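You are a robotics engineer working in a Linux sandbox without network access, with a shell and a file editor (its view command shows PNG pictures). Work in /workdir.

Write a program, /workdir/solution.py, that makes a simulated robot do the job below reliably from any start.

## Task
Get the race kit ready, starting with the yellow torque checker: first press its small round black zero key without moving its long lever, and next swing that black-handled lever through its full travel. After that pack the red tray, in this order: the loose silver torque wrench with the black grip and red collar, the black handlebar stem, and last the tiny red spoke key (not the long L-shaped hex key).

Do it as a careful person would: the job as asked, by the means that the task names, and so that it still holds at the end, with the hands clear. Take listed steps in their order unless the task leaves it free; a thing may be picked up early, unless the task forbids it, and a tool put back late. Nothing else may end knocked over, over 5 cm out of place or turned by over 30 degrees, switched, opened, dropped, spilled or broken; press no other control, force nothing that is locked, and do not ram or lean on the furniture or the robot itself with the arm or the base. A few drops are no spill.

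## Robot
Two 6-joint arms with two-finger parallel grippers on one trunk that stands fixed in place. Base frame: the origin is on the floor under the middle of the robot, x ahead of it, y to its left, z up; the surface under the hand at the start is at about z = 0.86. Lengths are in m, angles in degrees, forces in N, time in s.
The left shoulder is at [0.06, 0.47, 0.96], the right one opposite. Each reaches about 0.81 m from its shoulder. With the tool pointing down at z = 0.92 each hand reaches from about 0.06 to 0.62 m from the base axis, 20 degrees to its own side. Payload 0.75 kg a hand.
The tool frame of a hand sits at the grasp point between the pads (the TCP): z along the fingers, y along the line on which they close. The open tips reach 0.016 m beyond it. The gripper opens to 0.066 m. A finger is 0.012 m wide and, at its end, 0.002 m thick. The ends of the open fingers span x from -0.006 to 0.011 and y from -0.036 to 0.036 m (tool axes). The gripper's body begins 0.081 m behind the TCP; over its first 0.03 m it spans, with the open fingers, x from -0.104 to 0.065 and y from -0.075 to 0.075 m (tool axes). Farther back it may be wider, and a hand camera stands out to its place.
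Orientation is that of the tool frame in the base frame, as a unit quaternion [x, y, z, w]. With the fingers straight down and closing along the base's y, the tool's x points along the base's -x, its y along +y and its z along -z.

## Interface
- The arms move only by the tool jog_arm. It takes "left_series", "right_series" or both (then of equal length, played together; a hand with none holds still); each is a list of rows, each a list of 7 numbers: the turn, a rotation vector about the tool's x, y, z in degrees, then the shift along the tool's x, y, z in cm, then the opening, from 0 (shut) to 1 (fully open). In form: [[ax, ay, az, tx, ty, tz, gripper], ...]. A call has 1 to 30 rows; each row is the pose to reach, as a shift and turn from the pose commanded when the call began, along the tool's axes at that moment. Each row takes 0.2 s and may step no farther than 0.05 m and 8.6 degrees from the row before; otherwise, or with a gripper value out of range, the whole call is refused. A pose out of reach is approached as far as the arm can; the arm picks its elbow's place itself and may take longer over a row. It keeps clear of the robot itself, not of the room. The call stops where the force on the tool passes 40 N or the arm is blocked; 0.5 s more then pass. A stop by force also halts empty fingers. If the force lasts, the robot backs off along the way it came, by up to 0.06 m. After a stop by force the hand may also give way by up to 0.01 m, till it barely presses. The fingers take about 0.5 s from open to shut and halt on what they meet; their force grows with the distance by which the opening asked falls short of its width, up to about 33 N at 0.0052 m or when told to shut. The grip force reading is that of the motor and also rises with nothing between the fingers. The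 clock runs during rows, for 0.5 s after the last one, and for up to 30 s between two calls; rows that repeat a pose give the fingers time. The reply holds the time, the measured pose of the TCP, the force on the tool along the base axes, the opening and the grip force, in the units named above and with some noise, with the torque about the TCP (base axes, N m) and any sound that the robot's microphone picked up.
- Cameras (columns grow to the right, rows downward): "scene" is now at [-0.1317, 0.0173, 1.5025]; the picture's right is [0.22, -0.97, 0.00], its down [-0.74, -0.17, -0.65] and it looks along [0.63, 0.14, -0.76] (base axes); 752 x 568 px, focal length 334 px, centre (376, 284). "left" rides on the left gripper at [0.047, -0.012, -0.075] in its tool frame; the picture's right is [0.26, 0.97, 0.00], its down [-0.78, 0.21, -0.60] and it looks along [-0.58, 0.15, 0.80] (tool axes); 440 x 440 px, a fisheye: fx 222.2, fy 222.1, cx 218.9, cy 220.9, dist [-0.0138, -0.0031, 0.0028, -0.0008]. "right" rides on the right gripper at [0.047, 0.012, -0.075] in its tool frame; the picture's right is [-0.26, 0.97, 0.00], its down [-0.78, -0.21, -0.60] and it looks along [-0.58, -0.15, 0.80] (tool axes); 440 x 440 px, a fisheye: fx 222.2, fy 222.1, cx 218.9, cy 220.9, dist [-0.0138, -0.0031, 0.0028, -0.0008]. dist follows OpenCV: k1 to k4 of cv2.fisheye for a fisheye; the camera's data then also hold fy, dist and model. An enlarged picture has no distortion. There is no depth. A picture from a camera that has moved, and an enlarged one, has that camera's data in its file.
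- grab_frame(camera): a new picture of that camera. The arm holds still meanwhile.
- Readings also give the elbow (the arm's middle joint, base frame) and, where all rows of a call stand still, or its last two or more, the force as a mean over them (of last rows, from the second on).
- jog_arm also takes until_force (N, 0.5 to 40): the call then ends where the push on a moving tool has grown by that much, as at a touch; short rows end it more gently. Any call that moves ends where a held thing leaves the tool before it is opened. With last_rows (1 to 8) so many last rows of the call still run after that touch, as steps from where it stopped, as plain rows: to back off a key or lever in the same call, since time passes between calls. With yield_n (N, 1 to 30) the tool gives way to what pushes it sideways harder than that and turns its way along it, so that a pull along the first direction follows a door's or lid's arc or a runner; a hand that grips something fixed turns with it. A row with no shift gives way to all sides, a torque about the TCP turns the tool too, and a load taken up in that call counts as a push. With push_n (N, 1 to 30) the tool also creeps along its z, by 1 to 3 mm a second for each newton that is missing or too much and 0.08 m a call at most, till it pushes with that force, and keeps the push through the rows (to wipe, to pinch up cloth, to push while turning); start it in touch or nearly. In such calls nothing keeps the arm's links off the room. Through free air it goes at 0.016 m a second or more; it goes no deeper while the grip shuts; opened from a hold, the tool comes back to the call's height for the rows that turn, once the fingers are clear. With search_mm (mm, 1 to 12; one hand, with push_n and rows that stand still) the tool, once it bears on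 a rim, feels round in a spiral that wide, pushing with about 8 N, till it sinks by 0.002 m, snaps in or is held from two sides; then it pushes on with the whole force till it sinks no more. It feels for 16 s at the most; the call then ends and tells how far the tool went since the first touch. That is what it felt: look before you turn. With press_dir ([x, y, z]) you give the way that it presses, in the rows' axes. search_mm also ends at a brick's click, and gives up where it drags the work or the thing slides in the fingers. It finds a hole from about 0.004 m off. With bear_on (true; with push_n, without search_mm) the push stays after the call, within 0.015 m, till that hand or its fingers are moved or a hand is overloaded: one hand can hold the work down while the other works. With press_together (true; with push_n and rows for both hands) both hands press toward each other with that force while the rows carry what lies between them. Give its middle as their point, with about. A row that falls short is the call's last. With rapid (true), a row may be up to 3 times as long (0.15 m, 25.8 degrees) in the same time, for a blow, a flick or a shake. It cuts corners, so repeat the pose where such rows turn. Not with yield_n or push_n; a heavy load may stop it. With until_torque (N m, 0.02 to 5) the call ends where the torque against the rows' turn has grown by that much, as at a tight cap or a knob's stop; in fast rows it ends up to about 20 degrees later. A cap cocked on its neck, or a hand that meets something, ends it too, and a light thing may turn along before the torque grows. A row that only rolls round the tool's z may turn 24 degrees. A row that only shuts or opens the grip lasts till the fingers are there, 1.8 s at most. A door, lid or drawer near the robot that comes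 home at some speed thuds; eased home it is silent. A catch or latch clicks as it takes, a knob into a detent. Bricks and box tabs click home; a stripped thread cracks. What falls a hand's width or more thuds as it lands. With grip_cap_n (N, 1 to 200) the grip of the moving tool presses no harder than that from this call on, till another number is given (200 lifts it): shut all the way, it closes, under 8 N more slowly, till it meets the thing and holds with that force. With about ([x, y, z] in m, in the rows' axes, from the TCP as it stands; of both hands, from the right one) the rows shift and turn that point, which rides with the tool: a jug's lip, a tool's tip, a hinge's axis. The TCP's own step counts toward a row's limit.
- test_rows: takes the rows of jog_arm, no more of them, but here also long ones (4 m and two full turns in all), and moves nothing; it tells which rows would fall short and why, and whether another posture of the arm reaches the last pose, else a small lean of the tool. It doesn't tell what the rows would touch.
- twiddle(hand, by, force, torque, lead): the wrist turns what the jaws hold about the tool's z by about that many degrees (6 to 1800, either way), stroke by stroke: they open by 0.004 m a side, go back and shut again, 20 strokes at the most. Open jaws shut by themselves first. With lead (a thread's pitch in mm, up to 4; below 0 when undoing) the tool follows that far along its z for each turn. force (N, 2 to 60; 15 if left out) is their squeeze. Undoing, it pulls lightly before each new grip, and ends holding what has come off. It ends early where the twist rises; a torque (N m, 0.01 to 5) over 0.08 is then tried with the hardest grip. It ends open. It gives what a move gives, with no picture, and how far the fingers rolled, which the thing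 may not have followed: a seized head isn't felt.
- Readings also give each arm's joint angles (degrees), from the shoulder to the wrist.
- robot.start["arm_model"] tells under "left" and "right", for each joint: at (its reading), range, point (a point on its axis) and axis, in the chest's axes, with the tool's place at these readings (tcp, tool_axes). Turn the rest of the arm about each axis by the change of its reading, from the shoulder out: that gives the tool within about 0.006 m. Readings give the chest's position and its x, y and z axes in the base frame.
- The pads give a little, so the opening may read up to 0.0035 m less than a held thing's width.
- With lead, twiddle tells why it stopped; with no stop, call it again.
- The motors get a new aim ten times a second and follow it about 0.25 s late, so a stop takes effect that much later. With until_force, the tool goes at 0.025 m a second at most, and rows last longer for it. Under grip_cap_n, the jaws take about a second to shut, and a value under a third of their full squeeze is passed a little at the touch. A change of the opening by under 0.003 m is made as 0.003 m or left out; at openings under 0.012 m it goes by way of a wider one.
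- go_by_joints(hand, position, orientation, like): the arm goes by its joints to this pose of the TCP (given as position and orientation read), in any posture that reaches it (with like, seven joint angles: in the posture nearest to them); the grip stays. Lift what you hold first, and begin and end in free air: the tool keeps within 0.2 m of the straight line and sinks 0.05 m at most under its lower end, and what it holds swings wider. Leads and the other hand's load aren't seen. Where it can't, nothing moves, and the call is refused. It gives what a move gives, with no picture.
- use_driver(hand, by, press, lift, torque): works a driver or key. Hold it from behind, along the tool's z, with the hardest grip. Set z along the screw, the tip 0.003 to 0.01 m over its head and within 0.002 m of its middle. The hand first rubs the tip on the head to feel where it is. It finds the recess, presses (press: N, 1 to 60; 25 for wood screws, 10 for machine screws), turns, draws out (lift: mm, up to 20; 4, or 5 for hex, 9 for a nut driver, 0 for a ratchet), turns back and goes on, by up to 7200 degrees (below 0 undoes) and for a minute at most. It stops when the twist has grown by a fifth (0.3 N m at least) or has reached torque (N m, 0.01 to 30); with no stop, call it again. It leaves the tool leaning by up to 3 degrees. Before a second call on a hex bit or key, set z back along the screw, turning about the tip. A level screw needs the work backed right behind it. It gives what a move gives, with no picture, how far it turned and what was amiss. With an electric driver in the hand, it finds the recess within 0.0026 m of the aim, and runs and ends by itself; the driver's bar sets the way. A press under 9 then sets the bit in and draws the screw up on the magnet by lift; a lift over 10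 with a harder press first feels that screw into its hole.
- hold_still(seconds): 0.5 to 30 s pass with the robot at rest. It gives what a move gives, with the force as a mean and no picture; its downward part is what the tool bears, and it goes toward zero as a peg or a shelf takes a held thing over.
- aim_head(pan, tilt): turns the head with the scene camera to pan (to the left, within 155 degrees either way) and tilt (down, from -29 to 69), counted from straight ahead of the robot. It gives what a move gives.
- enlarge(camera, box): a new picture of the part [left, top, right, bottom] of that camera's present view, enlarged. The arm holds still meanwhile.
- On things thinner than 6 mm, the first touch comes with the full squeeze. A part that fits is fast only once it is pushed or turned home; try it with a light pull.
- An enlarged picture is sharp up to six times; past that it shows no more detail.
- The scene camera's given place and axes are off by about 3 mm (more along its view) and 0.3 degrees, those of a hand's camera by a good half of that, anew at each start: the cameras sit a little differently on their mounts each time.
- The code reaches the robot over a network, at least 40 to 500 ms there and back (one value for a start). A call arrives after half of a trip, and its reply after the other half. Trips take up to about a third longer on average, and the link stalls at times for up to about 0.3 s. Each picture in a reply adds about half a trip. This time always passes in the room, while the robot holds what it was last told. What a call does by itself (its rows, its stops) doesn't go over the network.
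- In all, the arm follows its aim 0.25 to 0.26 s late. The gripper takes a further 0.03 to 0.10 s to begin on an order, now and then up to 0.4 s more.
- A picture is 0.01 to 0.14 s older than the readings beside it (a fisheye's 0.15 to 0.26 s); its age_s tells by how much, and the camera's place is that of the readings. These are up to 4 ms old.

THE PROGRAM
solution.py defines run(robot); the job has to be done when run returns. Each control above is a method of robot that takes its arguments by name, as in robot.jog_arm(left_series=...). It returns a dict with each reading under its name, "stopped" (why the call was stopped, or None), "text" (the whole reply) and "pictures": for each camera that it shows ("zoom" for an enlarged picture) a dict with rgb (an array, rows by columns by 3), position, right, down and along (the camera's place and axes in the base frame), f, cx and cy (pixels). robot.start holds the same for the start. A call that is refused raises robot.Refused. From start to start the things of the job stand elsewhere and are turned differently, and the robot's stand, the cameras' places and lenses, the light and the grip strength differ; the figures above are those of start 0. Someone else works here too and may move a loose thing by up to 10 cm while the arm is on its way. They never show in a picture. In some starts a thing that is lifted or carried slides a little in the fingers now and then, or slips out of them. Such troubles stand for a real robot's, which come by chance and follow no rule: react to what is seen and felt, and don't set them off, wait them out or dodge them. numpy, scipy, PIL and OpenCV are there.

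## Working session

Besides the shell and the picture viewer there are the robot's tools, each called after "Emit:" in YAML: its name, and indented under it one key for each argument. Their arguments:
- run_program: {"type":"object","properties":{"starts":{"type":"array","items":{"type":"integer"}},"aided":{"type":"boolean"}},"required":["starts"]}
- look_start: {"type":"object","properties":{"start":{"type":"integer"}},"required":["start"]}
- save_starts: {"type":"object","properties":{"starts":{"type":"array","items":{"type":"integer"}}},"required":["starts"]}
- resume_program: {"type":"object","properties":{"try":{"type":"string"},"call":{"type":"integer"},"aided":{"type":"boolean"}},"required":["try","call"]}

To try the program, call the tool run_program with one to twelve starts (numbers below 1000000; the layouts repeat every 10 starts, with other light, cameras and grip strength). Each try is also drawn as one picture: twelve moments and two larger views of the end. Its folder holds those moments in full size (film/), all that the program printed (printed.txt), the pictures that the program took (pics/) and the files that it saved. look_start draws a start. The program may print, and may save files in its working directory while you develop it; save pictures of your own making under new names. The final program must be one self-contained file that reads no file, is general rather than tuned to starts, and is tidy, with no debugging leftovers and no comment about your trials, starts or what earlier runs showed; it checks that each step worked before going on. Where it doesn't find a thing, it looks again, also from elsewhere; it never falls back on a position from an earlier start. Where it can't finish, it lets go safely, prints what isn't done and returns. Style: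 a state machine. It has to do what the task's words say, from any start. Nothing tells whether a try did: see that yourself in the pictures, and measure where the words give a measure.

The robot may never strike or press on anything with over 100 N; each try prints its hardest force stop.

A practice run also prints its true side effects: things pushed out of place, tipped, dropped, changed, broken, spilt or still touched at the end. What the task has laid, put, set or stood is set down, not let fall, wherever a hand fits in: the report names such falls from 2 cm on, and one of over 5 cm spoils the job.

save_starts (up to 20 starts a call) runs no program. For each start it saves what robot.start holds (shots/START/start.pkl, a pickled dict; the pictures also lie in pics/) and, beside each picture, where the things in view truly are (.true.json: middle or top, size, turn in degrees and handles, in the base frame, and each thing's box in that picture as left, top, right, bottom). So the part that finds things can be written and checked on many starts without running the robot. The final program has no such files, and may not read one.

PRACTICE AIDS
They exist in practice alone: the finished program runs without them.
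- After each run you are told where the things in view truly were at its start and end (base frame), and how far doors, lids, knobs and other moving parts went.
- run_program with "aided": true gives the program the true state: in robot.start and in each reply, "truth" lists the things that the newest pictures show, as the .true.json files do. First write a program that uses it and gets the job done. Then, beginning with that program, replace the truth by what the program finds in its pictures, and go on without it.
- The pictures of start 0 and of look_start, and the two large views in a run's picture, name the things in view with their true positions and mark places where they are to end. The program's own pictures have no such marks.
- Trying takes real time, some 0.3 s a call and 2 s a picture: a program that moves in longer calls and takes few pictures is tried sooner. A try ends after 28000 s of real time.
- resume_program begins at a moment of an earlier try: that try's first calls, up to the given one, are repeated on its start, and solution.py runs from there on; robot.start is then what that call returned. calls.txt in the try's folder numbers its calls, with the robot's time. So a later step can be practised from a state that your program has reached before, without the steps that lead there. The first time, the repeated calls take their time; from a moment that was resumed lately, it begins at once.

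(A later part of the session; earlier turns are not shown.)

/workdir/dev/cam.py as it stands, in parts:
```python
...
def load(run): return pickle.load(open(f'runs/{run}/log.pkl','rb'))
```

```bash
cd /workdir
mkdir -p src; cat > src/10_geometry.py <<'E'
import cv2
import numpy as np
from scipy.spatial.transform import Rotation

BENCH = 0.86
HANDS = ("right", "left")
UP = np.array([0.0, 0.0, 1.0])
rad = np.radians


class Trouble(Exception):
    """A step did not work out; the state machine looks again and decides anew."""


# ---------------------------------------------------------------- geometry

def rot(vector):
    return Rotation.from_rotvec(vector).as_matrix()


def rotvec(matrix):
    return Rotation.from_matrix(matrix).as_rotvec()


def about(axis, angle):
    """Rotation matrices about coordinate axis 0, 1 or 2 for any array of angles."""
    angle = np.asarray(angle, float)
    i, j = (axis + 1) % 3, (axis + 2) % 3
    out = np.zeros(angle.shape + (3, 3))
    out[..., axis, axis] = 1
    out[..., i, i] = out[..., j, j] = np.cos(angle)
    out[..., j, i] = np.sin(angle)
    out[..., i, j] = -np.sin(angle)
    return out


def frame(position, axes=np.eye(3)):
    """Homogeneous poses from positions and rotation matrices."""
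    position = np.asarray(position, float)
    shape = np.broadcast_shapes(position.shape[:-1], axes.shape[:-2])
    out = np.zeros(shape + (4, 4))
    out[..., :3, :3], out[..., :3, 3], out[..., 3, 3] = axes, position, 1
    return out


def lying(x, y, yaw, z=BENCH):
    return frame(np.stack(np.broadcast_arrays(x, y, z), -1), about(2, yaw))


def inverse(pose):
    back = np.swapaxes(pose[..., :3, :3], -1, -2)
    return frame(-(back @ pose[..., :3, 3:])[..., 0], back)


def apply(pose, points):
    return np.asarray(points, float) @ np.swapaxes(pose[..., :3, :3], -1, -2) + pose[..., None, :3, 3]


def spot(pose, point):
    return pose[..., :3, :3] @ np.asarray(point, float) + pose[..., :3, 3]


def shifted(pose, shift):
    out = pose.copy()
    out[..., :3, 3] += shift
    return out


def nudged(pose, change):
    """The pose after a shift and a turn about its own origin, both in base axes."""
    return frame(pose[:3, 3] + change[:3], rot(change[3:]) @ pose[:3, :3])


def offset(pose, other):
    """The change that nudges one pose into the other."""
    return np.r_[other[:3, 3] - pose[:3, 3], rotvec(other[:3, :3] @ pose[:3, :3].T)]


def heading(pose):
    return np.arctan2(pose[..., 1, 0], pose[..., 0, 0])


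def wrapped(angle, period=2 * np.pi):
    return (angle + period / 2) % period - period / 2


def pointing_down(yaw, pitch=0.0, roll=0.0):
    """Tool axes with the fingers down. The hand camera trails behind the heading yaw;
    pitch swings the tips ahead and roll swings them to the left."""
    return about(2, yaw) @ about(0, roll) @ about(1, -np.asarray(pitch)) @ np.diag([-1.0, 1.0, -1.0])


def straight(start, end, step=0.03, turn=rad(6)):
    """Evenly spaced poses after start, up to and including end."""
    change = offset(start, end)
    count = int(np.ceil(max(np.linalg.norm(change[:3]) / step, np.linalg.norm(change[3:]) / turn, 1)))
    return [nudged(start, change * (i + 1) / count) for i in range(count)]


class Linkage:
    """Closed-form kinematics of one arm: base, shoulder and elbow joints and a ball wrist."""

    TOOL = about(1, -np.pi / 2) @ np.diag([-1.0, 1.0, -1.0])
    STRETCH_SPARE = 0.003

    def __init__(self, model, chest):
        shoulder, elbow, wrist = (np.array(model["point"][i]) for i in (1, 3, 5))
        self.shoulder = shoulder + chest
        self.upper = np.linalg.norm(elbow - shoulder)
        self.fore = np.linalg.norm(wrist - elbow)
        self.hand = np.linalg.norm(np.array(model["tcp"]) - wrist)
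        self.limits = rad([model["range"][i][1] for i in (4, 5, 6)])

    def joints(self, pose):
        """Joint angles for tool poses, and how far the arm is from being stretched."""
        wrist = pose[..., :3, 3] - self.hand * pose[..., :3, 2] - self.shoulder
        out, span = np.hypot(wrist[..., 0], wrist[..., 1]), np.linalg.norm(wrist, axis=-1)
        base, dip = np.arctan2(wrist[..., 1], wrist[..., 0]), np.arctan2(-wrist[..., 2], out)
        a, b = self.upper, self.fore
        upper = dip - np.arccos(np.clip((a * a + span * span - b * b) / (2 * a * span), -1, 1))
        fore = dip + np.arccos(np.clip((b * b + span * span - a * a) / (2 * b * span), -1, 1))
        w = about(1, -fore) @ about(2, -base) @ pose[..., :3, :3] @ self.TOOL.T
        angles = np.stack([base, upper, fore, np.arctan2(w[..., 1, 0], -w[..., 2, 0]),
                           np.arccos(np.clip(w[..., 0, 0], -1, 1)), np.arctan2(w[..., 0, 1], w[..., 0, 2])], -1)
        return angles, a + b - span

    def chain(self, angles):
        """The tool pose for joint angles, with a point on each joint's axis and that axis."""
        base = about(2, angles[..., 0])
        upper, fore = base @ about(1, angles[..., 1]), base @ about(1, angles[..., 2])
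        rolled = fore @ about(0, angles[..., 3])
        axes = rolled @ about(1, angles[..., 4]) @ about(0, angles[..., 5]) @ self.TOOL
        elbow = self.shoulder + self.upper * upper[..., 0]
        wrist = elbow + self.fore * fore[..., 0]
        shoulder = np.broadcast_to(self.shoulder, elbow.shape)
        return (frame(wrist + self.hand * axes[..., 2], axes),
                np.stack([shoulder, shoulder, elbow, wrist, wrist, wrist], -2),
                np.stack([base[..., 2], base[..., 1], base[..., 1], fore[..., 0], rolled[..., 1], axes[..., 2]], -2))

    def spare(self, pose):
        """Reach to spare at tool poses; negative where a pose is out of reach or near a joint's limit."""
        angles, spare = self.joints(pose)
        wrist = np.abs(angles[..., 3:])
        free = ((wrist < self.limits - rad([95, 3, 10])).all(-1) & (wrist[..., 1] > rad(20))
                & (spare < 0.40) & (np.abs(angles[..., 0]) < rad(100)))
        return np.where(free, spare - self.STRETCH_SPARE, -1.0)

    def swing(self, start, end):
        """Poses between two tool poses that keep the joints within range and the height changing evenly."""
        first, last = self.joints(start)[0], self.joints(end)[0]
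        share = np.linspace(0, 1, 241)
        path = self.chain(first + share[:, None] * (last - first))[0]
        path[:, 2, 3] = np.maximum(path[:, 2, 3], start[2, 3] + share * (end[2, 3] - start[2, 3]) - 0.002)
        path[-1] = end
        steps = np.array([offset(a, b) for a, b in zip(path[:-1], path[1:])])
        effort = np.cumsum(np.maximum(np.linalg.norm(steps[:, :3], axis=1) / 0.022,
                                      np.linalg.norm(steps[:, 3:], axis=1) / rad(6.5)))
        count = int(np.ceil(effort[-1])) + 1
        eased = np.interp(np.arange(1, count + 1), [0, 1, count - 1, count], [0, 0.5, count - 1.5, count - 1])
        marks = np.searchsorted(effort, eased / max(count - 1, 1) * effort[-1] - 1e-9) + 1
        return [path[min(i, 240)] for i in marks[:-1]] + [end]
E
cat > src/20_camera.py <<'E'


# ---------------------------------------------------------------- pictures and the bench map

GRID_ORIGIN = np.array([0.12, -0.62])
GRID_SIZE = (700, 1240)
CELL = 0.001


class Camera:
    """A picture together with the lens and the pose it was taken from."""

    def __init__(self, picture):
        self.rgb = picture["rgb"]
        u, _, vt = np.linalg.svd(np.array([picture["right"], picture["down"], picture["along"]], float).T)
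        self.pose = frame(picture["position"], u @ vt)
        self.focal = np.array([picture["f"], picture.get("fy", picture["f"])])
        self.centre = np.array([picture["cx"], picture["cy"]])
        self.fisheye = picture["dist"] if picture.get("model") == "fisheye" else None

    @property
    def eye(self):
        return self.pose[:3, 3]

    def project(self, points):
        local = (np.asarray(points, float) - self.eye) @ self.pose[:3, :3]
        if self.fisheye is None:
            scale = 1 / np.maximum(local[..., 2], 1e-6)
        else:
            aside = np.maximum(np.hypot(local[..., 0], local[..., 1]), 1e-9)
            angle = np.arctan2(aside, local[..., 2])
            scale = angle * np.polyval(np.r_[self.fisheye[::-1], 1], angle * angle) / aside
        return local[..., :2] * scale[..., None] * self.focal + self.centre

    def sample(self, layers, points):
        """The values of picture-sized layers where a grid of points appears."""
        pixels = np.clip(self.project(points), -9, 9999).astype(np.float32)
        return [cv2.remap(layer, pixels, None, cv2.INTER_LINEAR) for layer in layers]


def grid_points(rows=slice(None), columns=slice(None)):
    x, y = (GRID_ORIGIN[k] + CELL * np.arange(GRID_SIZE[k])[part] for k, part in enumerate((rows, columns)))
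    return np.stack(np.broadcast_arrays(x[:, None], y[None, :], BENCH), -1)


def blur(layer, sigma):
    return cv2.GaussianBlur(layer, (0, 0), sigma)


def square(size):
    return np.ones((size, size), np.uint8)


def tints(rgb):
    """Log ratios of red to green and of green to blue, and log brightness."""
    level = np.log(blur(rgb.astype(np.float32), 0.8) + 6)
    return level[..., 0] - level[..., 1], level[..., 1] - level[..., 2], level.mean(-1)


def beside_fingers(hand, opening):
    """Mask of the part of a hand camera's picture that the gripper leaves free."""
    mask = np.zeros((440, 440), np.uint8)
    cv2.circle(mask, (220, 220), 228, 1, -1)
    fingers = [[(0, 160), (70, 160), (154, 143), (157, 175), (110, 275), (78, 375), (0, 375)],
               [(440, 245), (385, 248), (292, 180), (275, 200), (298, 365), (325, 410), (440, 410)]]
    if opening < 0.95:
        fingers = [[(0, 160), (154, 143), (235, 150), (292, 180), (440, 245), (440, 440), (0, 440)]]
    for outline in fingers + [[(0, 345), (220, 400), (440, 380), (440, 440), (0, 440)]]:
        cv2.fillPoly(mask, [np.array(outline)], 0)
    return (mask if hand == "left" else mask[:, ::-1]).astype(np.float32)


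def flat_layers(rgb):
    """Log brightness of a picture and its masks of bare wood and of cloth."""
    warm, yellow, light = tints(rgb)
    wood = (warm > 0.17) & (warm < 0.56) & (yellow > 0.22) & (yellow < 0.78)
    lit = wood & (light > 3.9)
    wood &= light > (np.median(light[lit]) if lit.any() else 4.6) - 0.75
    cloth = (warm < -0.2) & (yellow < -0.2) & (light > 3.6)
    masks = [cv2.erode(cv2.morphologyEx(m.astype(np.uint8), cv2.MORPH_CLOSE, square(3)), square(3))
             for m in (wood, cloth)]
    return [np.log(rgb.astype(np.float32) @ np.float32([0.35, 0.45, 0.2]) + 6)] + [m.astype(np.float32) for m in masks]


def grain(light, masks):
    """The fine texture inside each mask at unit contrast, and how far it can be trusted."""
    texture, trust = np.zeros_like(light), np.zeros_like(light)
    for mask in masks:
        mask = cv2.erode(mask.astype(np.uint8), square(3)).astype(np.float32)
        if mask.sum() < 200:
            continue

        def mean(layer, sigma):
            return blur(layer * mask, sigma) / (blur(mask, sigma) + 1e-4)

        fine = mean(light, 1.3) - mean(light, 5)
        fine -= mean(fine, 5)
        contrast = np.sqrt(mean(np.minimum(fine * fine, 0.04 ** 2), 12) + 0.003 ** 2)
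        weight = np.clip((blur(mask, 2.5) - 0.55) / 0.35, 0, 1) * mask
        texture += 2.5 * np.tanh(fine / contrast / 2.5) * weight
        trust += weight
    return texture, trust


def drift(points, eye, pivot):
    """How many cells the bench points seen by a camera move per unit nudge of it about a pivot."""
    rays = points - eye
    flat = np.zeros(points.shape[:-1] + (2, 3))
    flat[..., 0, 0] = flat[..., 1, 1] = 1
    flat[..., 2] = -rays[..., :2] / rays[..., 2:]
    return np.concatenate([flat, np.cross((points - pivot)[..., None, :], flat)], -1) / CELL


class GrainMap:
    """The grain of the bench top as the head camera sees it. Matching a hand camera's picture
    against it tells where that hand truly is, in the same frame as the things on the bench."""

    PATCH = 32

    def __init__(self, cameras):
        self.points = grid_points()
        layers = [flat_layers(camera.rgb) for camera in cameras]
        cloth = sum(c.sample(each[2:], self.points)[0] for c, each in zip(cameras, layers)) > 0.5
        self.points[..., 2] += 0.002 * cv2.dilate(cloth.astype(np.uint8), square(7))
        self.texture, self.trust = np.zeros((2,) + GRID_SIZE, np.float32)
        for camera, each in zip(cameras, layers):
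            light, wood, cloth = camera.sample(each, self.points)
            texture, trust = grain(light, [wood > 0.95, cloth > 0.95])
            better = trust > self.trust + 0.05
            self.texture[better], self.trust[better] = texture[better], trust[better]

    def locate(self, camera, tool, free, spread):
        """Refine a guess of the tool pose that a hand camera rides on, given the guess's standard
        deviations. Returns the pose and the information matrix of the match, or None."""
        mount, guess = inverse(tool) @ camera.pose, tool
        light, wood, cloth = flat_layers(camera.rgb)
        layers = [light, wood * free, cloth * free]
        half = int(min(0.3, 0.1 + camera.eye[2] - BENCH) / CELL)
        middle = ((camera.eye[:2] - GRID_ORIGIN) / CELL).astype(int)
        window = tuple(slice(max(m - half, 0), min(m + half, size)) for m, size in zip(middle, GRID_SIZE))
        points, known, known_trust = self.points[window], self.texture[window], self.trust[window]

        def seen_from(pose):
            camera.pose = pose @ mount
            light, wood, cloth = camera.sample(layers, points)
            sharp = ((points - camera.eye) ** 2).sum(-1) / (camera.eye[2] - BENCH) / camera.focal[0] < 0.0028
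            return grain(light, [(wood > 0.95) & sharp, (cloth > 0.95) & sharp])

        for share, reach, draws in ((1.0, 45, 60000), (0.3, 12, 3000)) if spread[3] > rad(1) else ((1.0, 15, 6000),):
            change = self._search(*seen_from(tool), window, camera.eye, tool[:3, 3], spread * share, reach, draws)
            if change is None:
                return None
            tool = nudged(tool, change)
        for _ in range(6):
            texture, trust = seen_from(tool)
            used = (trust > 0.8) & (known_trust > 0.8)
            used[::2] = used[:, ::2] = False
            if used.sum() < 1000:
                return None
            down, across = np.gradient((texture + known) / 2)
            flow = drift(points[used], camera.eye, tool[:3, 3])
            slopes = down[used, None] * flow[:, 0] + across[used, None] * flow[:, 1]
            misfit = (texture - known)[used]
            likeness = blur(texture * known, 8) / (np.sqrt(blur(texture ** 2, 8) * blur(known ** 2, 8)) + 1e-3)
            weighted = slopes * (np.clip(likeness[used], 0.05, 1) ** 2 / (1 + misfit ** 2) / 10)[:, None]
            information = weighted.T @ slopes
            tool = nudged(tool, 1.3 * np.linalg.solve(information + np.diag(1 / spread ** 2),
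                                                      weighted.T @ misfit - offset(guess, tool) / spread ** 2))
        if np.corrcoef(texture[used], known[used])[0, 1] < 0.55:
            return None
        return tool, information

    def _search(self, texture, trust, window, eye, pivot, spread, reach, draws):
        """The nudge that best suits the correlation surfaces of all patches at once."""
        size, known, points = self.PATCH, np.pad(self.texture, reach), self.points[window]
        surfaces, middles = [], []
        for i in range(0, texture.shape[0] - size, size):
            for j in range(0, texture.shape[1] - size, size):
                patch = np.s_[i:i + size, j:j + size]
                if trust[patch].mean() > 0.25:
                    around = known[window[0].start + i:, window[1].start + j:][:size + 2 * reach, :size + 2 * reach]
                    surfaces.append(np.pad(cv2.matchTemplate(around, texture[patch], cv2.TM_CCORR), 1))
                    middles.append(np.tensordot(trust[patch], points[patch], 2) / trust[patch].sum())
        if len(surfaces) < 4:
            return None
        flow = drift(np.array(middles), eye, pivot).reshape(-1, 6).astype(np.float32)
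        broad = np.array([cv2.dilate(s, np.ones((3, 5), np.uint8)) for s in surfaces])
        width = 2 * reach + 3
        first = np.arange(len(surfaces)) * width * width

        def score(changes, stack):
            cells = np.clip((changes.astype(np.float32) @ flow.T + reach + 1.5).astype(np.int32), 0, width - 1)
            return (stack.ravel()[first + cells[:, 0::2] * width + cells[:, 1::2]].sum(1)
                    - 30 * ((changes / spread) ** 2).sum(1))

        random = np.random.default_rng(0)
        changes = random.standard_normal((draws, 6)) * spread
        changes = changes[np.argsort(-score(changes, broad))[:150]]
        stride = np.linalg.cholesky(np.linalg.inv(flow.T @ flow / len(surfaces) / 9 + np.diag(1 / spread ** 2)))
        for k, scale in enumerate((1, 1, 0.7, 0.7, 0.5, 0.5, 0.3, 0.3, 0.2)):
            tries = changes[:, None] + scale * random.standard_normal((len(changes), 30, 6)) @ stride.T
            tries[:, 0] = changes
            scores = score(tries.reshape(-1, 6), broad if k < 3 else np.array(surfaces)).reshape(-1, 30)
            changes = tries[np.arange(len(changes)), scores.argmax(1)]
        return changes[scores.max(1).argmax()]
E
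cat > src/50_arm.py <<'E'


# ---------------------------------------------------------------- arms

class Calibration:
    """Kalman estimate of what parts an arm's readings from the truth: joint offsets, the place of
    the map and the seat of the hand camera."""

    PRIOR = np.r_[rad([1, 1, 1, 2, 2, 4]), [0.005] * 3, rad([0.4] * 3), 0.0012, 0.0012, 0.0015, rad([0.25] * 3)]
    SCATTER = np.r_[[0.0007] * 3, rad([0.2] * 3)]

    def __init__(self, linkage):
        self.linkage = linkage
        self.state = np.zeros(18)
        self.covariance = np.diag(self.PRIOR ** 2)
        self.views = 0

    def _effects(self, read):
        """How each unknown nudges the pose of the tool, as the hand camera would tell it."""
        _, points, axes = self.linkage.chain(self.linkage.joints(read)[0])
        tcp, tool, none = read[:3, 3], read[:3, :3], np.zeros((3, 3))
        return np.block([[np.cross(axes, tcp - points).T, np.eye(3), np.cross(np.eye(3), tcp - [0.4, 0, BENCH]).T,
                          tool, np.cross(tool.T, -tool @ CAMERA_SEAT).T],
                         [axes.T, none, np.eye(3), none, tool]])

    def true(self, read):
        return nudged(read, self._effects(read)[:, :12] @ self.state[:12])

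    def read(self, true):
        """The reading at which the tool truly has this pose."""
        read = true
        for _ in range(3):
            read = nudged(read, offset(self.true(read), true))
        return read

    def place(self, camera, read, free, grain_map):
        """Give a hand camera's picture its true pose, and learn from it. Tells whether it matched."""
        effects, mount = self._effects(read), inverse(read) @ camera.pose
        expected = effects @ self.covariance @ effects.T + np.diag(self.SCATTER ** 2)
        guess = nudged(read, effects @ self.state)
        camera.pose = guess @ mount
        found = grain_map.locate(camera, guess, free, np.sqrt(np.diag(expected)) * (2.5 if self.views else 1.0))
        if found:
            tool, information = found
            surprise = offset(guess, tool)
            weight = np.linalg.inv(expected + np.linalg.inv(information + 1e-3 * np.eye(6)))
            if surprise @ weight @ surprise < 60:
                gain = self.covariance @ effects.T @ weight
                self.state = self.state + gain @ surprise
                self.covariance = self.covariance - gain @ effects @ self.covariance
                self.views += 1
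                camera.pose = tool @ mount
                return True
        camera.pose = guess @ mount
        return False


class Arm:
    """One arm, moved in true poses."""

    def __init__(self, robot, hand):
        self.robot, self.hand, self.reply = robot, hand, robot.start
        self.linkage = Linkage(robot.start["arm_model"][hand], np.array(robot.start["chest position"]))
        self.calibration = Calibration(self.linkage)
        self.side = 1 if hand == "left" else -1
        self.command = self.read
        self.opening = 1.0

    @property
    def read(self):
        axes = Rotation.from_quat(self.reply[self.hand + "_orientation"]).as_matrix()
        return frame(self.reply[self.hand + "_position"], axes)

    @property
    def pose(self):
        return self.calibration.true(self.read)

    @property
    def gap(self):
        return self.reply[self.hand + "_finger_gap"]

    @property
    def force(self):
        return np.array(self.reply[self.hand + "_ft_force"])

    def play(self, commands, **options):
        """Run through commanded poses. Tells whether the last one was reached without a stop."""
        for first in range(0, len(commands), 30):
            part, back = commands[first:first + 30], inverse(self.command)
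            rows = [[*np.degrees(rotvec(step[:3, :3])), *(100 * step[:3, 3]), self.opening]
                    for step in (back @ pose for pose in part)]
            self.reply = self.robot.jog_arm(**{self.hand + "_series": np.round(rows, 4).tolist()}, **options)
            self.command = part[-1]
            lag = offset(self.read, self.command)
            if (self.reply["stopped"] or any("out of reach" in key for key in self.reply)
                    or np.linalg.norm(lag[:3]) > 0.07 or np.linalg.norm(lag[3:]) > rad(12)):
                self.command = self.read
                return False
        return True

    def swing(self, goal):
        """Travel through free air to a pose."""
        return self.play(self.linkage.swing(self.command, self.calibration.read(goal)))

    def slide(self, goal, step=0.012, **options):
        """Go straight to a pose."""
        return self.play(straight(self.command, self.calibration.read(goal), step, rad(4)), **options)

    def push(self, change, step=0.006, **options):
        """Nudge the command, whatever the arm has made of it so far."""
        return self.play(straight(self.command, nudged(self.command, change), step, rad(4)), **options)

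    def grip(self, opening, **options):
        self.opening = float(np.clip(opening, 0, 1))
        return self.play([self.command] * 3, **options)

    def rest(self, seconds=0.5):
        self.reply = self.robot.hold_still(seconds=seconds)

    def look(self, grain_map):
        """A picture of the hand camera with its true pose, and the mask of what the gripper leaves free."""
        self.rest()
        camera = Camera(self.robot.grab_frame(camera=self.hand)["pictures"][self.hand])
        free = beside_fingers(self.hand, self.opening)
        self.calibration.place(camera, self.read, free, grain_map)
        return camera, free
E
cat > dev/devtools.py <<'E'


CAMERA_SEAT = np.array([0.047, 0.0, -0.075])
import pickle
class Rec:
    """dev only: records every call"""
    def __init__(s,robot): s.robot=robot; s.start=robot.start; s.Refused=robot.Refused; s.log=[]; s.tag=None
    def __getattr__(s,n):
        def f(**k):
            r=getattr(s.robot,n)(**k); s.log.append((n,s.tag,k,r,None)); return r
        return f
    def save(s): pickle.dump((s.start,s.log),open('log.pkl','wb'))
def tiles(robot):
    c=Camera(robot.grab_frame(camera='scene')['pictures']['scene']); out=[]
    robot.tag='tile'
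    for y in(-.3,0,.3):
        uv=c.project([[x,y+dy,.86] for x in(.2,.75) for dy in(-.15,.15)]); lo,hi=uv.min(0),uv.max(0)
        out.append(Camera(robot.enlarge(camera='scene',box=[int(lo[0]),int(lo[1]),int(hi[0]),int(hi[1])])['pictures']['zoom']))
    robot.tag=None
    return out
np.set_printoptions(suppress=True,linewidth=200,precision=1)
def st(a,goal=None,tag=''):
    r=a.reply; e=offset(a.pose if goal is None else goal,a.pose); l=offset(a.command,a.read)
    print(tag,'t%.1f'%r['clock'],'pos',a.pose[:3,3]*1e3,'err',e[:3]*1e3,np.degrees(e[3:]),'lag',l[:3]*1e3,'F',a.force,'gap %.1f'%(a.gap*1e3),r[a.hand+'_grasp_force'],r['stopped'] or '',{k:v for k,v in r.items() if not k.startswith(('left_','right_','chest','head','clock','text','stopped','pictures','truth')) and 'joints allow' not in k} or '')
def zoom(robot,c,p,w):
    u,v=c.project(p); return robot.enlarge(camera='scene',box=[int(u-w),int(v-w*.75),int(u+w),int(v+w*.75)])
def prep(robot,hands=HANDS):
    A={h:Arm(robot,h) for h in HANDS}
    for a in A.values(): a.swing(frame([.22,.5*a.side,1.12],pointing_down(0)))
    robot.aim_head(pan=0,tilt=48)
    T=tiles(robot); gm=GrainMap(T)
    for h in hands:
        a=A[h]; s=-a.side
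        for p,yaw,pi in(([.33,-.38,1.06],-30,0),([.3,-.3,1.02],90,10),([.33,-.1,1.04],30,15)):
            a.swing(frame([p[0],p[1]*s,p[2]],pointing_down(rad(yaw*s),rad(pi)))); a.look(gm)
        a.swing(frame([.22,.5*a.side,1.12],pointing_down(0)))
        print(h,a.calibration.views,np.degrees(a.calibration.state[:6]),a.calibration.state[6:9]*1e3,a.calibration.state[12:15]*1e3)
    return A,gm,T
def truth(r,n):
    return [t for t in r['truth'] if t['name']==n][0]
E
cat > dev/e1.py <<'E'
def run(robot):
    robot=Rec(robot)
    try: go(robot)
    finally: robot.save()
def go(robot):
    key=np.array(truth(robot.start,'torque checker zero key')['handles'][0]); piv=np.array(truth(robot.start,'torque checker lever')['pivot'])
    A,gm,T=prep(robot,['right']); a=A['right']
    c=Camera(robot.grab_frame(camera='scene')['pictures']['scene'])
    shots=[]
    robot.tag='bg'; bg=zoom(robot,c,[.29,-.1,1.08],75)['pictures']['zoom']
    a.swing(frame([.3,-.15,1.08],pointing_down(rad(60),rad(20))))
    base=pointing_down(rad(90),rad(85))
    a.play(straight(a.command,a.calibration.read(frame([.29,-.02,1.08],base))))
    for g,rolls in((1,(-135,-90,-45,-20,0,45,70,90,135)),(0,(135,45,-45))):
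        a.grip(g)
        for roll in rolls:
            a.play(straight(a.command,a.calibration.read(frame([.29,-.02,1.08],base@about(2,rad(roll)))))); a.rest()
            robot.tag='hand'; shots.append((g,roll,a.pose,zoom(robot,c,[.29,-.1,1.08],75)['pictures']['zoom']))
    pickle.dump((bg,shots),open('shape.pkl','wb')); robot.tag=None
    a.play(straight(a.command,a.calibration.read(frame([.3,-.15,1.08],pointing_down(rad(60),rad(20))))))
    R=pointing_down(rad(43),rad(15)); tip=frame(key-R[:,2]*.016,R)
    up=shifted(tip,-R[:,2]*.05); a.swing(up); st(a,up,'hover'); a.look(gm); st(a,up,'looked')
    near=shifted(tip,-R[:,2]*.012); a.slide(near); st(a,near,'near')
    for i in range(3): a.push(offset(a.pose,near)); st(a,near,'fix')
    zoom(robot,c,key,40)
    for i in range(14):
        a.push(np.r_[0,0,-.004,0,0,0]); st(a,tip,'press'); print('    key',[t['now'] for t in a.reply['truth'] if 'zero key' in t['name']])
        if a.reply['stopped']: break
        if i in (4,9): print([t['now'] for t in zoom(robot,c,key,40).get('truth',[]) if 'zero key' in t['name']])
    zoom(robot,c,key,40)
    a.slide(up); st(a,up,'up'); a.grip(1)
    def lv(ang,dz=0): return lying(piv[0],piv[1],-rad(ang),.945)@frame([0,-.2,dz],pointing_down(rad(0)))
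    a.swing(lv(0,.07)); a.slide(lv(0,.005)); st(a,lv(0,.005),'lever'); a.push(offset(a.pose,lv(0,.005))); st(a,lv(0,.005),'lever')
    zoom(robot,c,lv(0)[:3,3],70)
    a.slide(lv(0,.07)); 
    def lv(ang,dz=0): return lying(piv[0],piv[1],-rad(ang),.945)@frame([0,-.2,dz],pointing_down(rad(90)))
    a.swing(lv(0,.07)); a.slide(lv(0,.005)); st(a,lv(0,.005),'lever'); a.push(offset(a.pose,lv(0,.005))); a.grip(0); st(a,lv(0,.005),'lever')
    for ang in range(4,44,4):
        a.slide(lv(ang,.005)); st(a,lv(ang,.005),'ang%d'%ang); print('    lever',[t['now'] for t in a.reply['truth'] if 'lever' in t['name']])
        if a.reply['stopped']: break
    zoom(robot,c,lv(15)[:3,3],90)
    a.slide(lv(30,.005)); a.grip(1); st(a,None,'open'); a.slide(lv(30,.08)); a.rest(2)
    zoom(robot,c,lv(15)[:3,3],90)
E
python3 - <<'E'
s=open('/workdir/dev/e1.py').read()
a=s.index("    def lv(ang,dz=0): return lying(piv[0],piv[1],-rad(ang),.945)@frame([0,-.2,dz],pointing_down(rad(0)))"); b=s.index("    def lv(ang,dz=0): return lying(piv[0],piv[1],-rad(ang),.945)@frame([0,-.2,dz],pointing_down(rad(90)))")
open('/workdir/dev/e1.py','w').write(s[:a]+s[b:])
E
cat src/10_geometry.py src/20_camera.py src/50_arm.py dev/devtools.py dev/e1.py > solution.py; python3 - <<'E'
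import sys,pickle; sys.path.insert(0,'/workdir')
from solution import *
d=pickle.load(open('/workdir/shots/1/start.pkl','rb'))
class R: start=d
for h in HANDS:
    a=Arm(R,h); q,sp=a.linkage.joints(a.read); print(np.degrees(q),sp,d[h+'_joint angles'],offset(a.linkage.chain(q)[0],a.read)*1e3)
a=Arm(R,'right')
key=np.array([.48,-.078,.93]);Rr=pointing_down(rad(43),rad(15))
for p in [frame([.22,-.5,1.12],pointing_down(0)),frame([.33,-.38,1.06],pointing_down(rad(-30))),frame([.3,-.3,1.02],pointing_down(rad(90),rad(10))),frame([.29,-.02,1.08],pointing_down(rad(90),rad(85))),frame(key-Rr[:,2]*.066,Rr),frame([.535,-.24,1.015],pointing_down(rad(90)))]:
    print(np.degrees(a.linkage.joints(p)[0]),a.linkage.spare(p)*1e3,len(a.linkage.swing(a.read,p)))
E
```

```text
[ 59.6 -65.7 -26.2  -0.1 116.8  59.5] 0.03555486219139403 [59.6, 13.1, 0.0, 50.6, 0.0, 116.9, 59.4] [ 0. -0.  0. -0.  0. -0.]
[-59.9 -58.7 -30.1   0.  120.6 -59.9] 0.018803291022922664 [59.9, 20.2, 0.0, 39.7, 0.0, 120.8, 59.8] [ 0. -0.  0. -0. -0.  0.]
[ -10.6 -114.3  -15.6    0.   105.6  -10.6] 208.14980826536055 21
[ 18.4 -92.8   1.2  -0.   88.8  48.4] 189.5830634275989 15
[ 29.4 -93.8   9.4   9.   75.9 -62.4] 226.33318446514593 15
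[  47.5  -73.9   31.5  114.7   47.8 -128.9] -1000.0 29
[ 43.  -47.7  -0.   -0.   75.    0. ] 48.62107107909341 14
[ 25.8 -40.3 -10.9   0.  100.9 -64.2] 16.800113867731728 17
```

```bash
cd /workdir; sed -i 's/((1,(-135,-90,-45,-20,0,45,70,90,135)),(0,(135,45,-45)))/((1,(-30,0,22,45,68,90,112,135,158,180,225)),(0,(225,135,90,45,0)))/' dev/e1.py; cat src/10_geometry.py src/20_camera.py src/50_arm.py dev/devtools.py dev/e1.py > solution.py
```

```text
(no output)
```

Emit:
run_program:
  starts: [4]
  aided: true

```text
start 4: the program ran to its end; ended at 171 s after 114 calls; force stops 3, the hardest at 50 N; side effects: none; picture: runs/004_start4/film.png
truly, at the start (base frame, m): torque checker zero key middle [0.48, -0.078, 0.925], slid to -0.0 (shut 0.0, open 0.004); torque checker lever middle [0.535, -0.168, 0.945], turned to 0.0 degrees (shut 0.0, open 30.0); torque wrench middle [0.3, -0.241, 0.876], turned 90.0 degrees; race tray top [0.36, 0.2, 0.864], turned 0.0 degrees; stem middle [0.535, 0.059, 0.88], turned 0.0 degrees; spoke key middle [0.4, -0.1, 0.867], turned 0.0 degrees; microfibre cloth middle [0.308, -0.043, 0.861], its own corners [[0.235, 0.036, 0.861], [0.231, -0.111, 0.863], [0.378, -0.119, 0.861], [0.382, 0.028, 0.863]], 100% lying open; brake pad middle [0.55, 0.46, 0.862], turned -90.0 degrees; red race tray middle [0.36, 0.2, 0.885], turned 0.0 degrees; hex key middle [0.571, 0.315, 0.869], turned -80.0 degrees; brake pad middle [0.6, 0.51, 0.862], turned -60.0 degrees
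truly, at the end (base frame, m): torque checker zero key middle [0.48, -0.078, 0.925], slid to -0.0 (shut 0.0, open 0.004); torque checker lever middle [0.535, -0.168, 0.945], turned to 0.1 degrees (shut 0.0, open 30.0); torque wrench middle [0.3, -0.241, 0.876], turned 90.0 degrees; race tray top [0.36, 0.2, 0.864], turned 0.0 degrees; stem middle [0.535, 0.059, 0.88], turned 0.0 degrees; spoke key middle [0.4, -0.1, 0.867], turned 0.0 degrees; microfibre cloth middle [0.308, -0.043, 0.861], its own corners [[0.235, 0.036, 0.861], [0.231, -0.111, 0.863], [0.378, -0.119, 0.861], [0.382, 0.028, 0.863]], 100% lying open; red race tray middle [0.36, 0.2, 0.885], turned 0.0 degrees; brake pad middle [0.55, 0.46, 0.862], turned -90.0 degrees; hex key middle [0.571, 0.315, 0.869], turned -80.0 degrees
truly, parts that move: torque checker zero key slides from 0 (shut) to 4 (open) mm: -0 at the start, -0 to 4 on the way, -0 at the end; torque checker lever turns from 0 (shut) to 30 (open) degrees: 0 at the start, 0 to 20.6 on the way, 0.1 at the end; clamped wheel turns from 0 (shut) to 360 (open) degrees: 0 at the start, 0 to 0 on the way, 0 at the end; chains drawer slides from 0 (shut) to 470 (open) mm: 0 at the start, 0 to 0 on the way, 0 at the end; cassettes drawer slides from 0 (shut) to 470 (open) mm: 0 at the start, 0 to 0 on the way, 0 at the end
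.0 25.0  
    key [0.004]
press t139.3 pos [476.3 -84.7 944.2] err [-0.7 -3.8 -1.2] [ 1.2 -1.6 -0.6] lag [ 0.9 -0.2 40.3] F [-7.6 -6.6 37.7] gap 0.0 25.6  
    key [0.004]
press t140.6 pos [476.4 -84.3 945.6] err [-0.5 -3.5  0.1] [ 1.3 -1.8 -0.7] lag [0. 0. 0.] F [-8.3 -6.  -2. ] gap 0.4 1.2 stopped in row 1 (right hand): the force on the tool passed its limit at 50 N (the readings are from after the stop); the commanded pose is now the measured one {'stops so far': '1, the hardest at 50 N'}
    key [0.0037]
up t143.0 pos [467.5 -90.6 976.7] err [ -0.   -0.9 -17.1] [-1.1  1.1 -0.2] lag [  0.1  -0.9 -17. ] F [ 0.6 -0.4 -8.2] gap 0.0 0.2  {'stops so far': '1, the hardest at 50 N'}
lever t149.6 pos [ 536.7 -238.8  950.2] err [1.7 1.2 0.2] [ 0.2  0.1 -0. ] lag [1.7 1.2 0.2] F [10.4  5.1  4.9] gap 65.9 0.0  {'stops so far': '1, the hardest at 50 N'}
lever t152.5 pos [ 535.1 -240.3  942.7] err [ 0.1 -0.3 -7.3] [ 0.1  0.5 -0.6] lag [ 1.8  1.  -7.1] F [-6.9 -2.1 -2.9] gap 22.6 33.5  {'stops so far': '1, the hardest at 50 N'}
ang4 t153.8 pos [ 525.1 -239.6  942.6] err [ 4.  -0.  -7.4] [ 0.2  0.4 -0.3] lag [ 4.1 -0.  -7.3] F [24.1 11.3  4.6] gap 22.2 32.3  {'stops so far': '1, the hardest at 50 N'}
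    lever [4.6]
ang8 t155.1 pos [ 513.2 -238.4  942.6] err [ 6.1 -0.4 -7.4] [0.1 0.1 0.1] lag [ 6.1 -0.4 -7.4] F [28.3 11.7  3.5] gap 22.2 32.7  {'stops so far': '1, the hardest at 50 N'}
    lever [8.0]
ang12 t156.4 pos [ 501.1 -236.1  942.9] err [ 7.6 -0.5 -7.1] [ 0.3 -0.2  0.5] lag [ 7.7 -0.5 -7.1] F [30.5 14.2  2.7] gap 22.2 33.1  {'stops so far': '1, the hardest at 50 N'}
    lever [11.6]
ang16 t157.8 pos [ 489.2 -233.6  942.7] err [ 9.3 -1.3 -7.3] [ 0.5 -0.7  0.7] lag [ 9.4 -1.3 -7.2] F [31.5 12.9 -0.4] gap 22.2 33.2  {'stops so far': '1, the hardest at 50 N'}
    lever [15.0]
ang20 t159.1 pos [ 478.4 -230.3  942.8] err [11.8 -2.4 -7.2] [ 0.3 -1.   1.3] lag [11.9 -2.4 -7.2] F [36.4 15.4  1.1] gap 22.2 32.7  {'stops so far': '1, the hardest at 50 N'}
    lever [18.2]
ang24 t160.2 pos [ 481.8 -231.5  942.8] err [28.2 -8.8 -7.2] [ 0.2 -1.8  6. ] lag [0. 0. 0.] F [ 1.  -2.1 -1.1] gap 22.2 32.7 stopped in row 2 (right hand): the force on the tool passed its limit at 40 N (the readings are from after the stop); the commanded pose is now the measured one {'stops so far': '2, the hardest at 50 N'}
    lever [17.2]
open t164.9 pos [ 475.1 -230.2  943.7] err [0. 0. 0.] [0. 0. 0.] lag [ 4.5 -2.3  0.6] F [ 5.8 -2.  -3.8] gap 65.9 0.0  {'stops so far': '3, the hardest at 50 N'}
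```

```bash
cd /workdir; d=$(ls -d runs/* | tail -1); echo $d; cut -c1-260 $d/printed.txt
```

```text
runs/004_start4
right 3 [ 0.2  0.4 -0.4 -1.3 -0.2 -2.9] [2.1 0.2 2.6] [-1.   0.5 -0.1]
hover t117.1 pos [465.2 -89.8 995.7] err [-2.3 -0.2  2. ] [ 0.3 -0.   0.4] lag [-2.3 -0.2  2. ] F [-16.2 -13.6  -6.8] gap 0.0 25.2  
looked t118.5 pos [466.3 -89.6 996.7] err [-1.2  0.   3. ] [ 0.3 -0.1  0.4] lag [-1.8  0.   2.2] F [-15.4 -13.2  -6.3] gap 0.0 25.4  
near t121.3 pos [474.2 -82.4 963.9] err [-0.5  0.5  6.8] [ 0.4 -0.2  0.3] lag [-0.5  0.5  6.8] F [2.3 2.4 6. ] gap 0.0 25.5  
fix t122.6 pos [474.5 -82.3 956.4] err [-0.2  0.6 -0.6] [0.1 0.2 0.3] lag [-0.7  1.1  6.2] F [-0.4  0.   3. ] gap 0.0 25.5  
fix t123.6 pos [474.5 -82.4 956. ] err [-0.2  0.5 -1. ] [0.1 0.3 0.2] lag [-0.9  1.6  5.2] F [-1.4 -1.2  2.8] gap 0.0 25.0  
fix t124.8 pos [476.5 -84.7 954.8] err [ 1.8 -1.8 -2.2] [-0.5 -0.1 -0.8] lag [ 0.9 -0.2  2.9] F [-8.9 -9.1 -2.5] gap 0.0 24.8  
press t126.5 pos [476.2 -84.6 954. ] err [-0.8 -3.8  8.5] [-0.3 -0.2 -0.8] lag [ 0.6 -0.1  6.1] F [3.5 2.9 5.5] gap 0.0 25.4  
    key [-0.0]
press t127.6 pos [475.9 -84.6 950.4] err [-1.1 -3.8  5. ] [-0.3 -0.2 -0.7] lag [ 0.3 -0.1  6.5] F [2.5 2.7 5.2] gap 0.0 25.4  
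    key [-0.0]
press t128.6 pos [475.8 -84.6 948.2] err [-1.1 -3.8  2.7] [-0.3 -0.2 -0.7] lag [ 0.3 -0.1  8.3] F [2.7 1.9 6.6] gap 0.0 25.1  
    key [0.0008]
press t129.7 pos [476.  -84.9 945.4] err [-1.  -4.1 -0.1] [-0.2 -0.3 -0.6] lag [ 0.5 -0.4  9.5] F [ 3.8  3.4 10.5] gap 0.0 24.7  {'heard': 'click'}
    key [0.0035]
press t130.7 pos [476.3 -84.5 944.8] err [-0.7 -3.7 -0.6] [-0.1 -0.4 -0.6] lag [ 0.8  0.  12.9] F [ 3.1  2.8 15.6] gap 0.0 25.1  
    key [0.004]
[0.004]
press t132.3 pos [476.3 -84.6 944.7] err [-0.7 -3.8 -0.7] [ 0.1 -0.7 -0.7] lag [ 0.8 -0.1 16.8] F [ 3.1  3.4 18.5] gap 0.0 24.5  
    key [0.004]
press t133.4 pos [476.4 -84.5 944.6] err [-0.6 -3.7 -0.8] [ 0.2 -0.8 -0.5] lag [ 0.9  0.  20.7] F [ 1.1  0.  20.6] gap 0.0 25.0  
    key [0.004]
press t134.5 pos [476.3 -84.6 944.6] err [-0.7 -3.8 -0.8] [ 0.5 -1.  -0.6] lag [ 0.8 -0.1 24.7] F [-0.3 -0.1 23.6] gap 0.0 24.5  
    key [0.004]
press t135.6 pos [476.4 -84.5 944.5] err [-0.6 -3.7 -0.9] [ 0.7 -1.2 -0.6] lag [ 0.9  0.  28.6] F [-2.3 -3.8 27.2] gap 0.0 24.6  
    key [0.004]
press t136.6 pos [476.4 -84.5 944.4] err [-0.5 -3.6 -1. ] [ 0.7 -1.4 -0.6] lag [ 1.   0.  32.5] F [-4.7 -5.7 29.8] gap 0.0 24.5  
    key [0.004]
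[0.004]
press t138.2 pos [476.4 -84.5 944.4] err [-0.5 -3.6 -1.1] [ 1.1 -1.7 -0.6] lag [ 1.   0.  36.4] F [-5.2 -5.3 33.8] gap 0.0 25.0  
    key [0.004]
press t139.3 pos [476.3 -84.7 944.2] err [-0.7 -3.8 -1.2] [ 1.2 -1.6 -0.6] lag [ 0.9 -0.2 40.3] F [-7.6 -6.6 37.7] gap 0.0 25.6  
    key [0.004]
press t140.6 pos [476.4 -84.3 945.6] err [-0.5 -3.5  0.1] [ 1.3 -1.8 -0.7] lag [0. 0. 0.] F [-8.3 -6.  -2. ] gap 0.4 1.2 stopped in row 1 (right hand): the force on the tool passed its limit at 50 N (the readings are from after the stop); the commanded pose is
    key [0.0037]
up t143.0 pos [467.5 -90.6 976.7] err [ -0.   -0.9 -17.1] [-1.1  1.1 -0.2] lag [  0.1  -0.9 -17. ] F [ 0.6 -0.4 -8.2] gap 0.0 0.2  {'stops so far': '1, the hardest at 50 N'}
lever t149.6 pos [ 536.7 -238.8  950.2] err [1.7 1.2 0.2] [ 0.2  0.1 -0. ] lag [1.7 1.2 0.2] F [10.4  5.1  4.9] gap 65.9 0.0  {'stops so far': '1, the hardest at 50 N'}
lever t152.5 pos [ 535.1 -240.3  942.7] err [ 0.1 -0.3 -7.3] [ 0.1  0.5 -0.6] lag [ 1.8  1.  -7.1] F [-6.9 -2.1 -2.9] gap 22.6 33.5  {'stops so far': '1, the hardest at 50 N'}
ang4 t153.8 pos [ 525.1 -239.6  942.6] err [ 4.  -0.  -7.4] [ 0.2  0.4 -0.3] lag [ 4.1 -0.  -7.3] F [24.1 11.3  4.6] gap 22.2 32.3  {'stops so far': '1, the hardest at 50 N'}
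    lever [4.6]
ang8 t155.1 pos [ 513.2 -238.4  942.6] err [ 6.1 -0.4 -7.4] [0.1 0.1 0.1] lag [ 6.1 -0.4 -7.4] F [28.3 11.7  3.5] gap 22.2 32.7  {'stops so far': '1, the hardest at 50 N'}
    lever [8.0]
ang12 t156.4 pos [ 501.1 -236.1  942.9] err [ 7.6 -0.5 -7.1] [ 0.3 -0.2  0.5] lag [ 7.7 -0.5 -7.1] F [30.5 14.2  2.7] gap 22.2 33.1  {'stops so far': '1, the hardest at 50 N'}
    lever [11.6]
ang16 t157.8 pos [ 489.2 -233.6  942.7] err [ 9.3 -1.3 -7.3] [ 0.5 -0.7  0.7] lag [ 9.4 -1.3 -7.2] F [31.5 12.9 -0.4] gap 22.2 33.2  {'stops so far': '1, the hardest at 50 N'}
    lever [15.0]
ang20 t159.1 pos [ 478.4 -230.3  942.8] err [11.8 -2.4 -7.2] [ 0.3 -1.   1.3] lag [11.9 -2.4 -7.2] F [36.4 15.4  1.1] gap 22.2 32.7  {'stops so far': '1, the hardest at 50 N'}
    lever [18.2]
ang24 t160.2 pos [ 481.8 -231.5  942.8] err [28.2 -8.8 -7.2] [ 0.2 -1.8  6. ] lag [0. 0. 0.] F [ 1.  -2.1 -1.1] gap 22.2 32.7 stopped in row 2 (right hand): the force on the tool passed its limit at 40 N (the readings are from after the stop); the commanded po
    lever [17.2]
open t164.9 pos [ 475.1 -230.2  943.7] err [0. 0. 0.] [0. 0. 0.] lag [ 4.5 -2.3  0.6] F [ 5.8 -2.  -3.8] gap 65.9 0.0  {'stops so far': '3, the hardest at 50 N'}
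```

```bash
cd /workdir
cat > dev/t5.py <<'E'
import sys; sys.path.insert(0,'/workdir')
from solution import *
bg,shots=pickle.load(open('runs/004_start4/shape.pkl','rb'))
out=[]
for g,roll,pose,p in shots:
    c=Camera(p); d=inverse(pose)[:3,:3]@(c.eye-pose[:3,3]); print(g,roll,np.degrees(np.arctan2(d[1],d[0])).round(),np.degrees(np.arcsin(d[2]/np.linalg.norm(d))).round(),end=' | ')
def flat(i,ax):
    g,roll,pose,p=shots[i]; c=Camera(p)
    u=np.arange(-.12,.12,.0004); z=np.arange(-.2,.03,.0004); U,Z=np.meshgrid(u,z)
    P=np.zeros(U.shape+(3,)); P[...,ax]=U; P[...,2]=Z
    im=c.sample([c.rgb],apply(pose,P.reshape(-1,3)).reshape(P.shape))[0]; im=(255*(im/255.)**.6).astype(np.uint8)
    for k in range(-12,13,2): cv2.line(im,(int((k*.01+.12)/.0004),0),(int((k*.01+.12)/.0004),600),(0,255,0) if k else (255,0,255),1)
    for k in range(-20,3,2): cv2.line(im,(0,int((k*.01+.2)/.0004)),(600,int((k*.01+.2)/.0004)),(0,255,0) if k else (255,0,255),1)
    return im
if len(sys.argv)>1:
    a=eval(sys.argv[1]); cv2.imwrite('view/a.png',np.hstack([flat(*x) for x in a])[...,::-1])
E
python3 dev/t5.py
```

```text
1 -30 165.0 -1.0 | 1 0 136.0 -1.0 | 1 22 114.0 -1.0 | 1 45 91.0 -1.0 | 1 68 68.0 -1.0 | 1 90 45.0 -1.0 | 1 112 24.0 -1.0 | 1 135 1.0 -1.0 | 1 158 -22.0 -1.0 | 1 180 -44.0 -1.0 | 1 225 -89.0 -1.0 | 0 225 -89.0 -1.0 | 0 135 -0.0 -1.0 | 0 90 45.0 -2.0 | 0 45 90.0 -2.0 | 0 0 135.0 -2.0 | 
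```

```bash
cd /workdir; python3 dev/t5.py "[(7,1),(3,0),(12,1)]" >/dev/null
```

```text
(no output)
```

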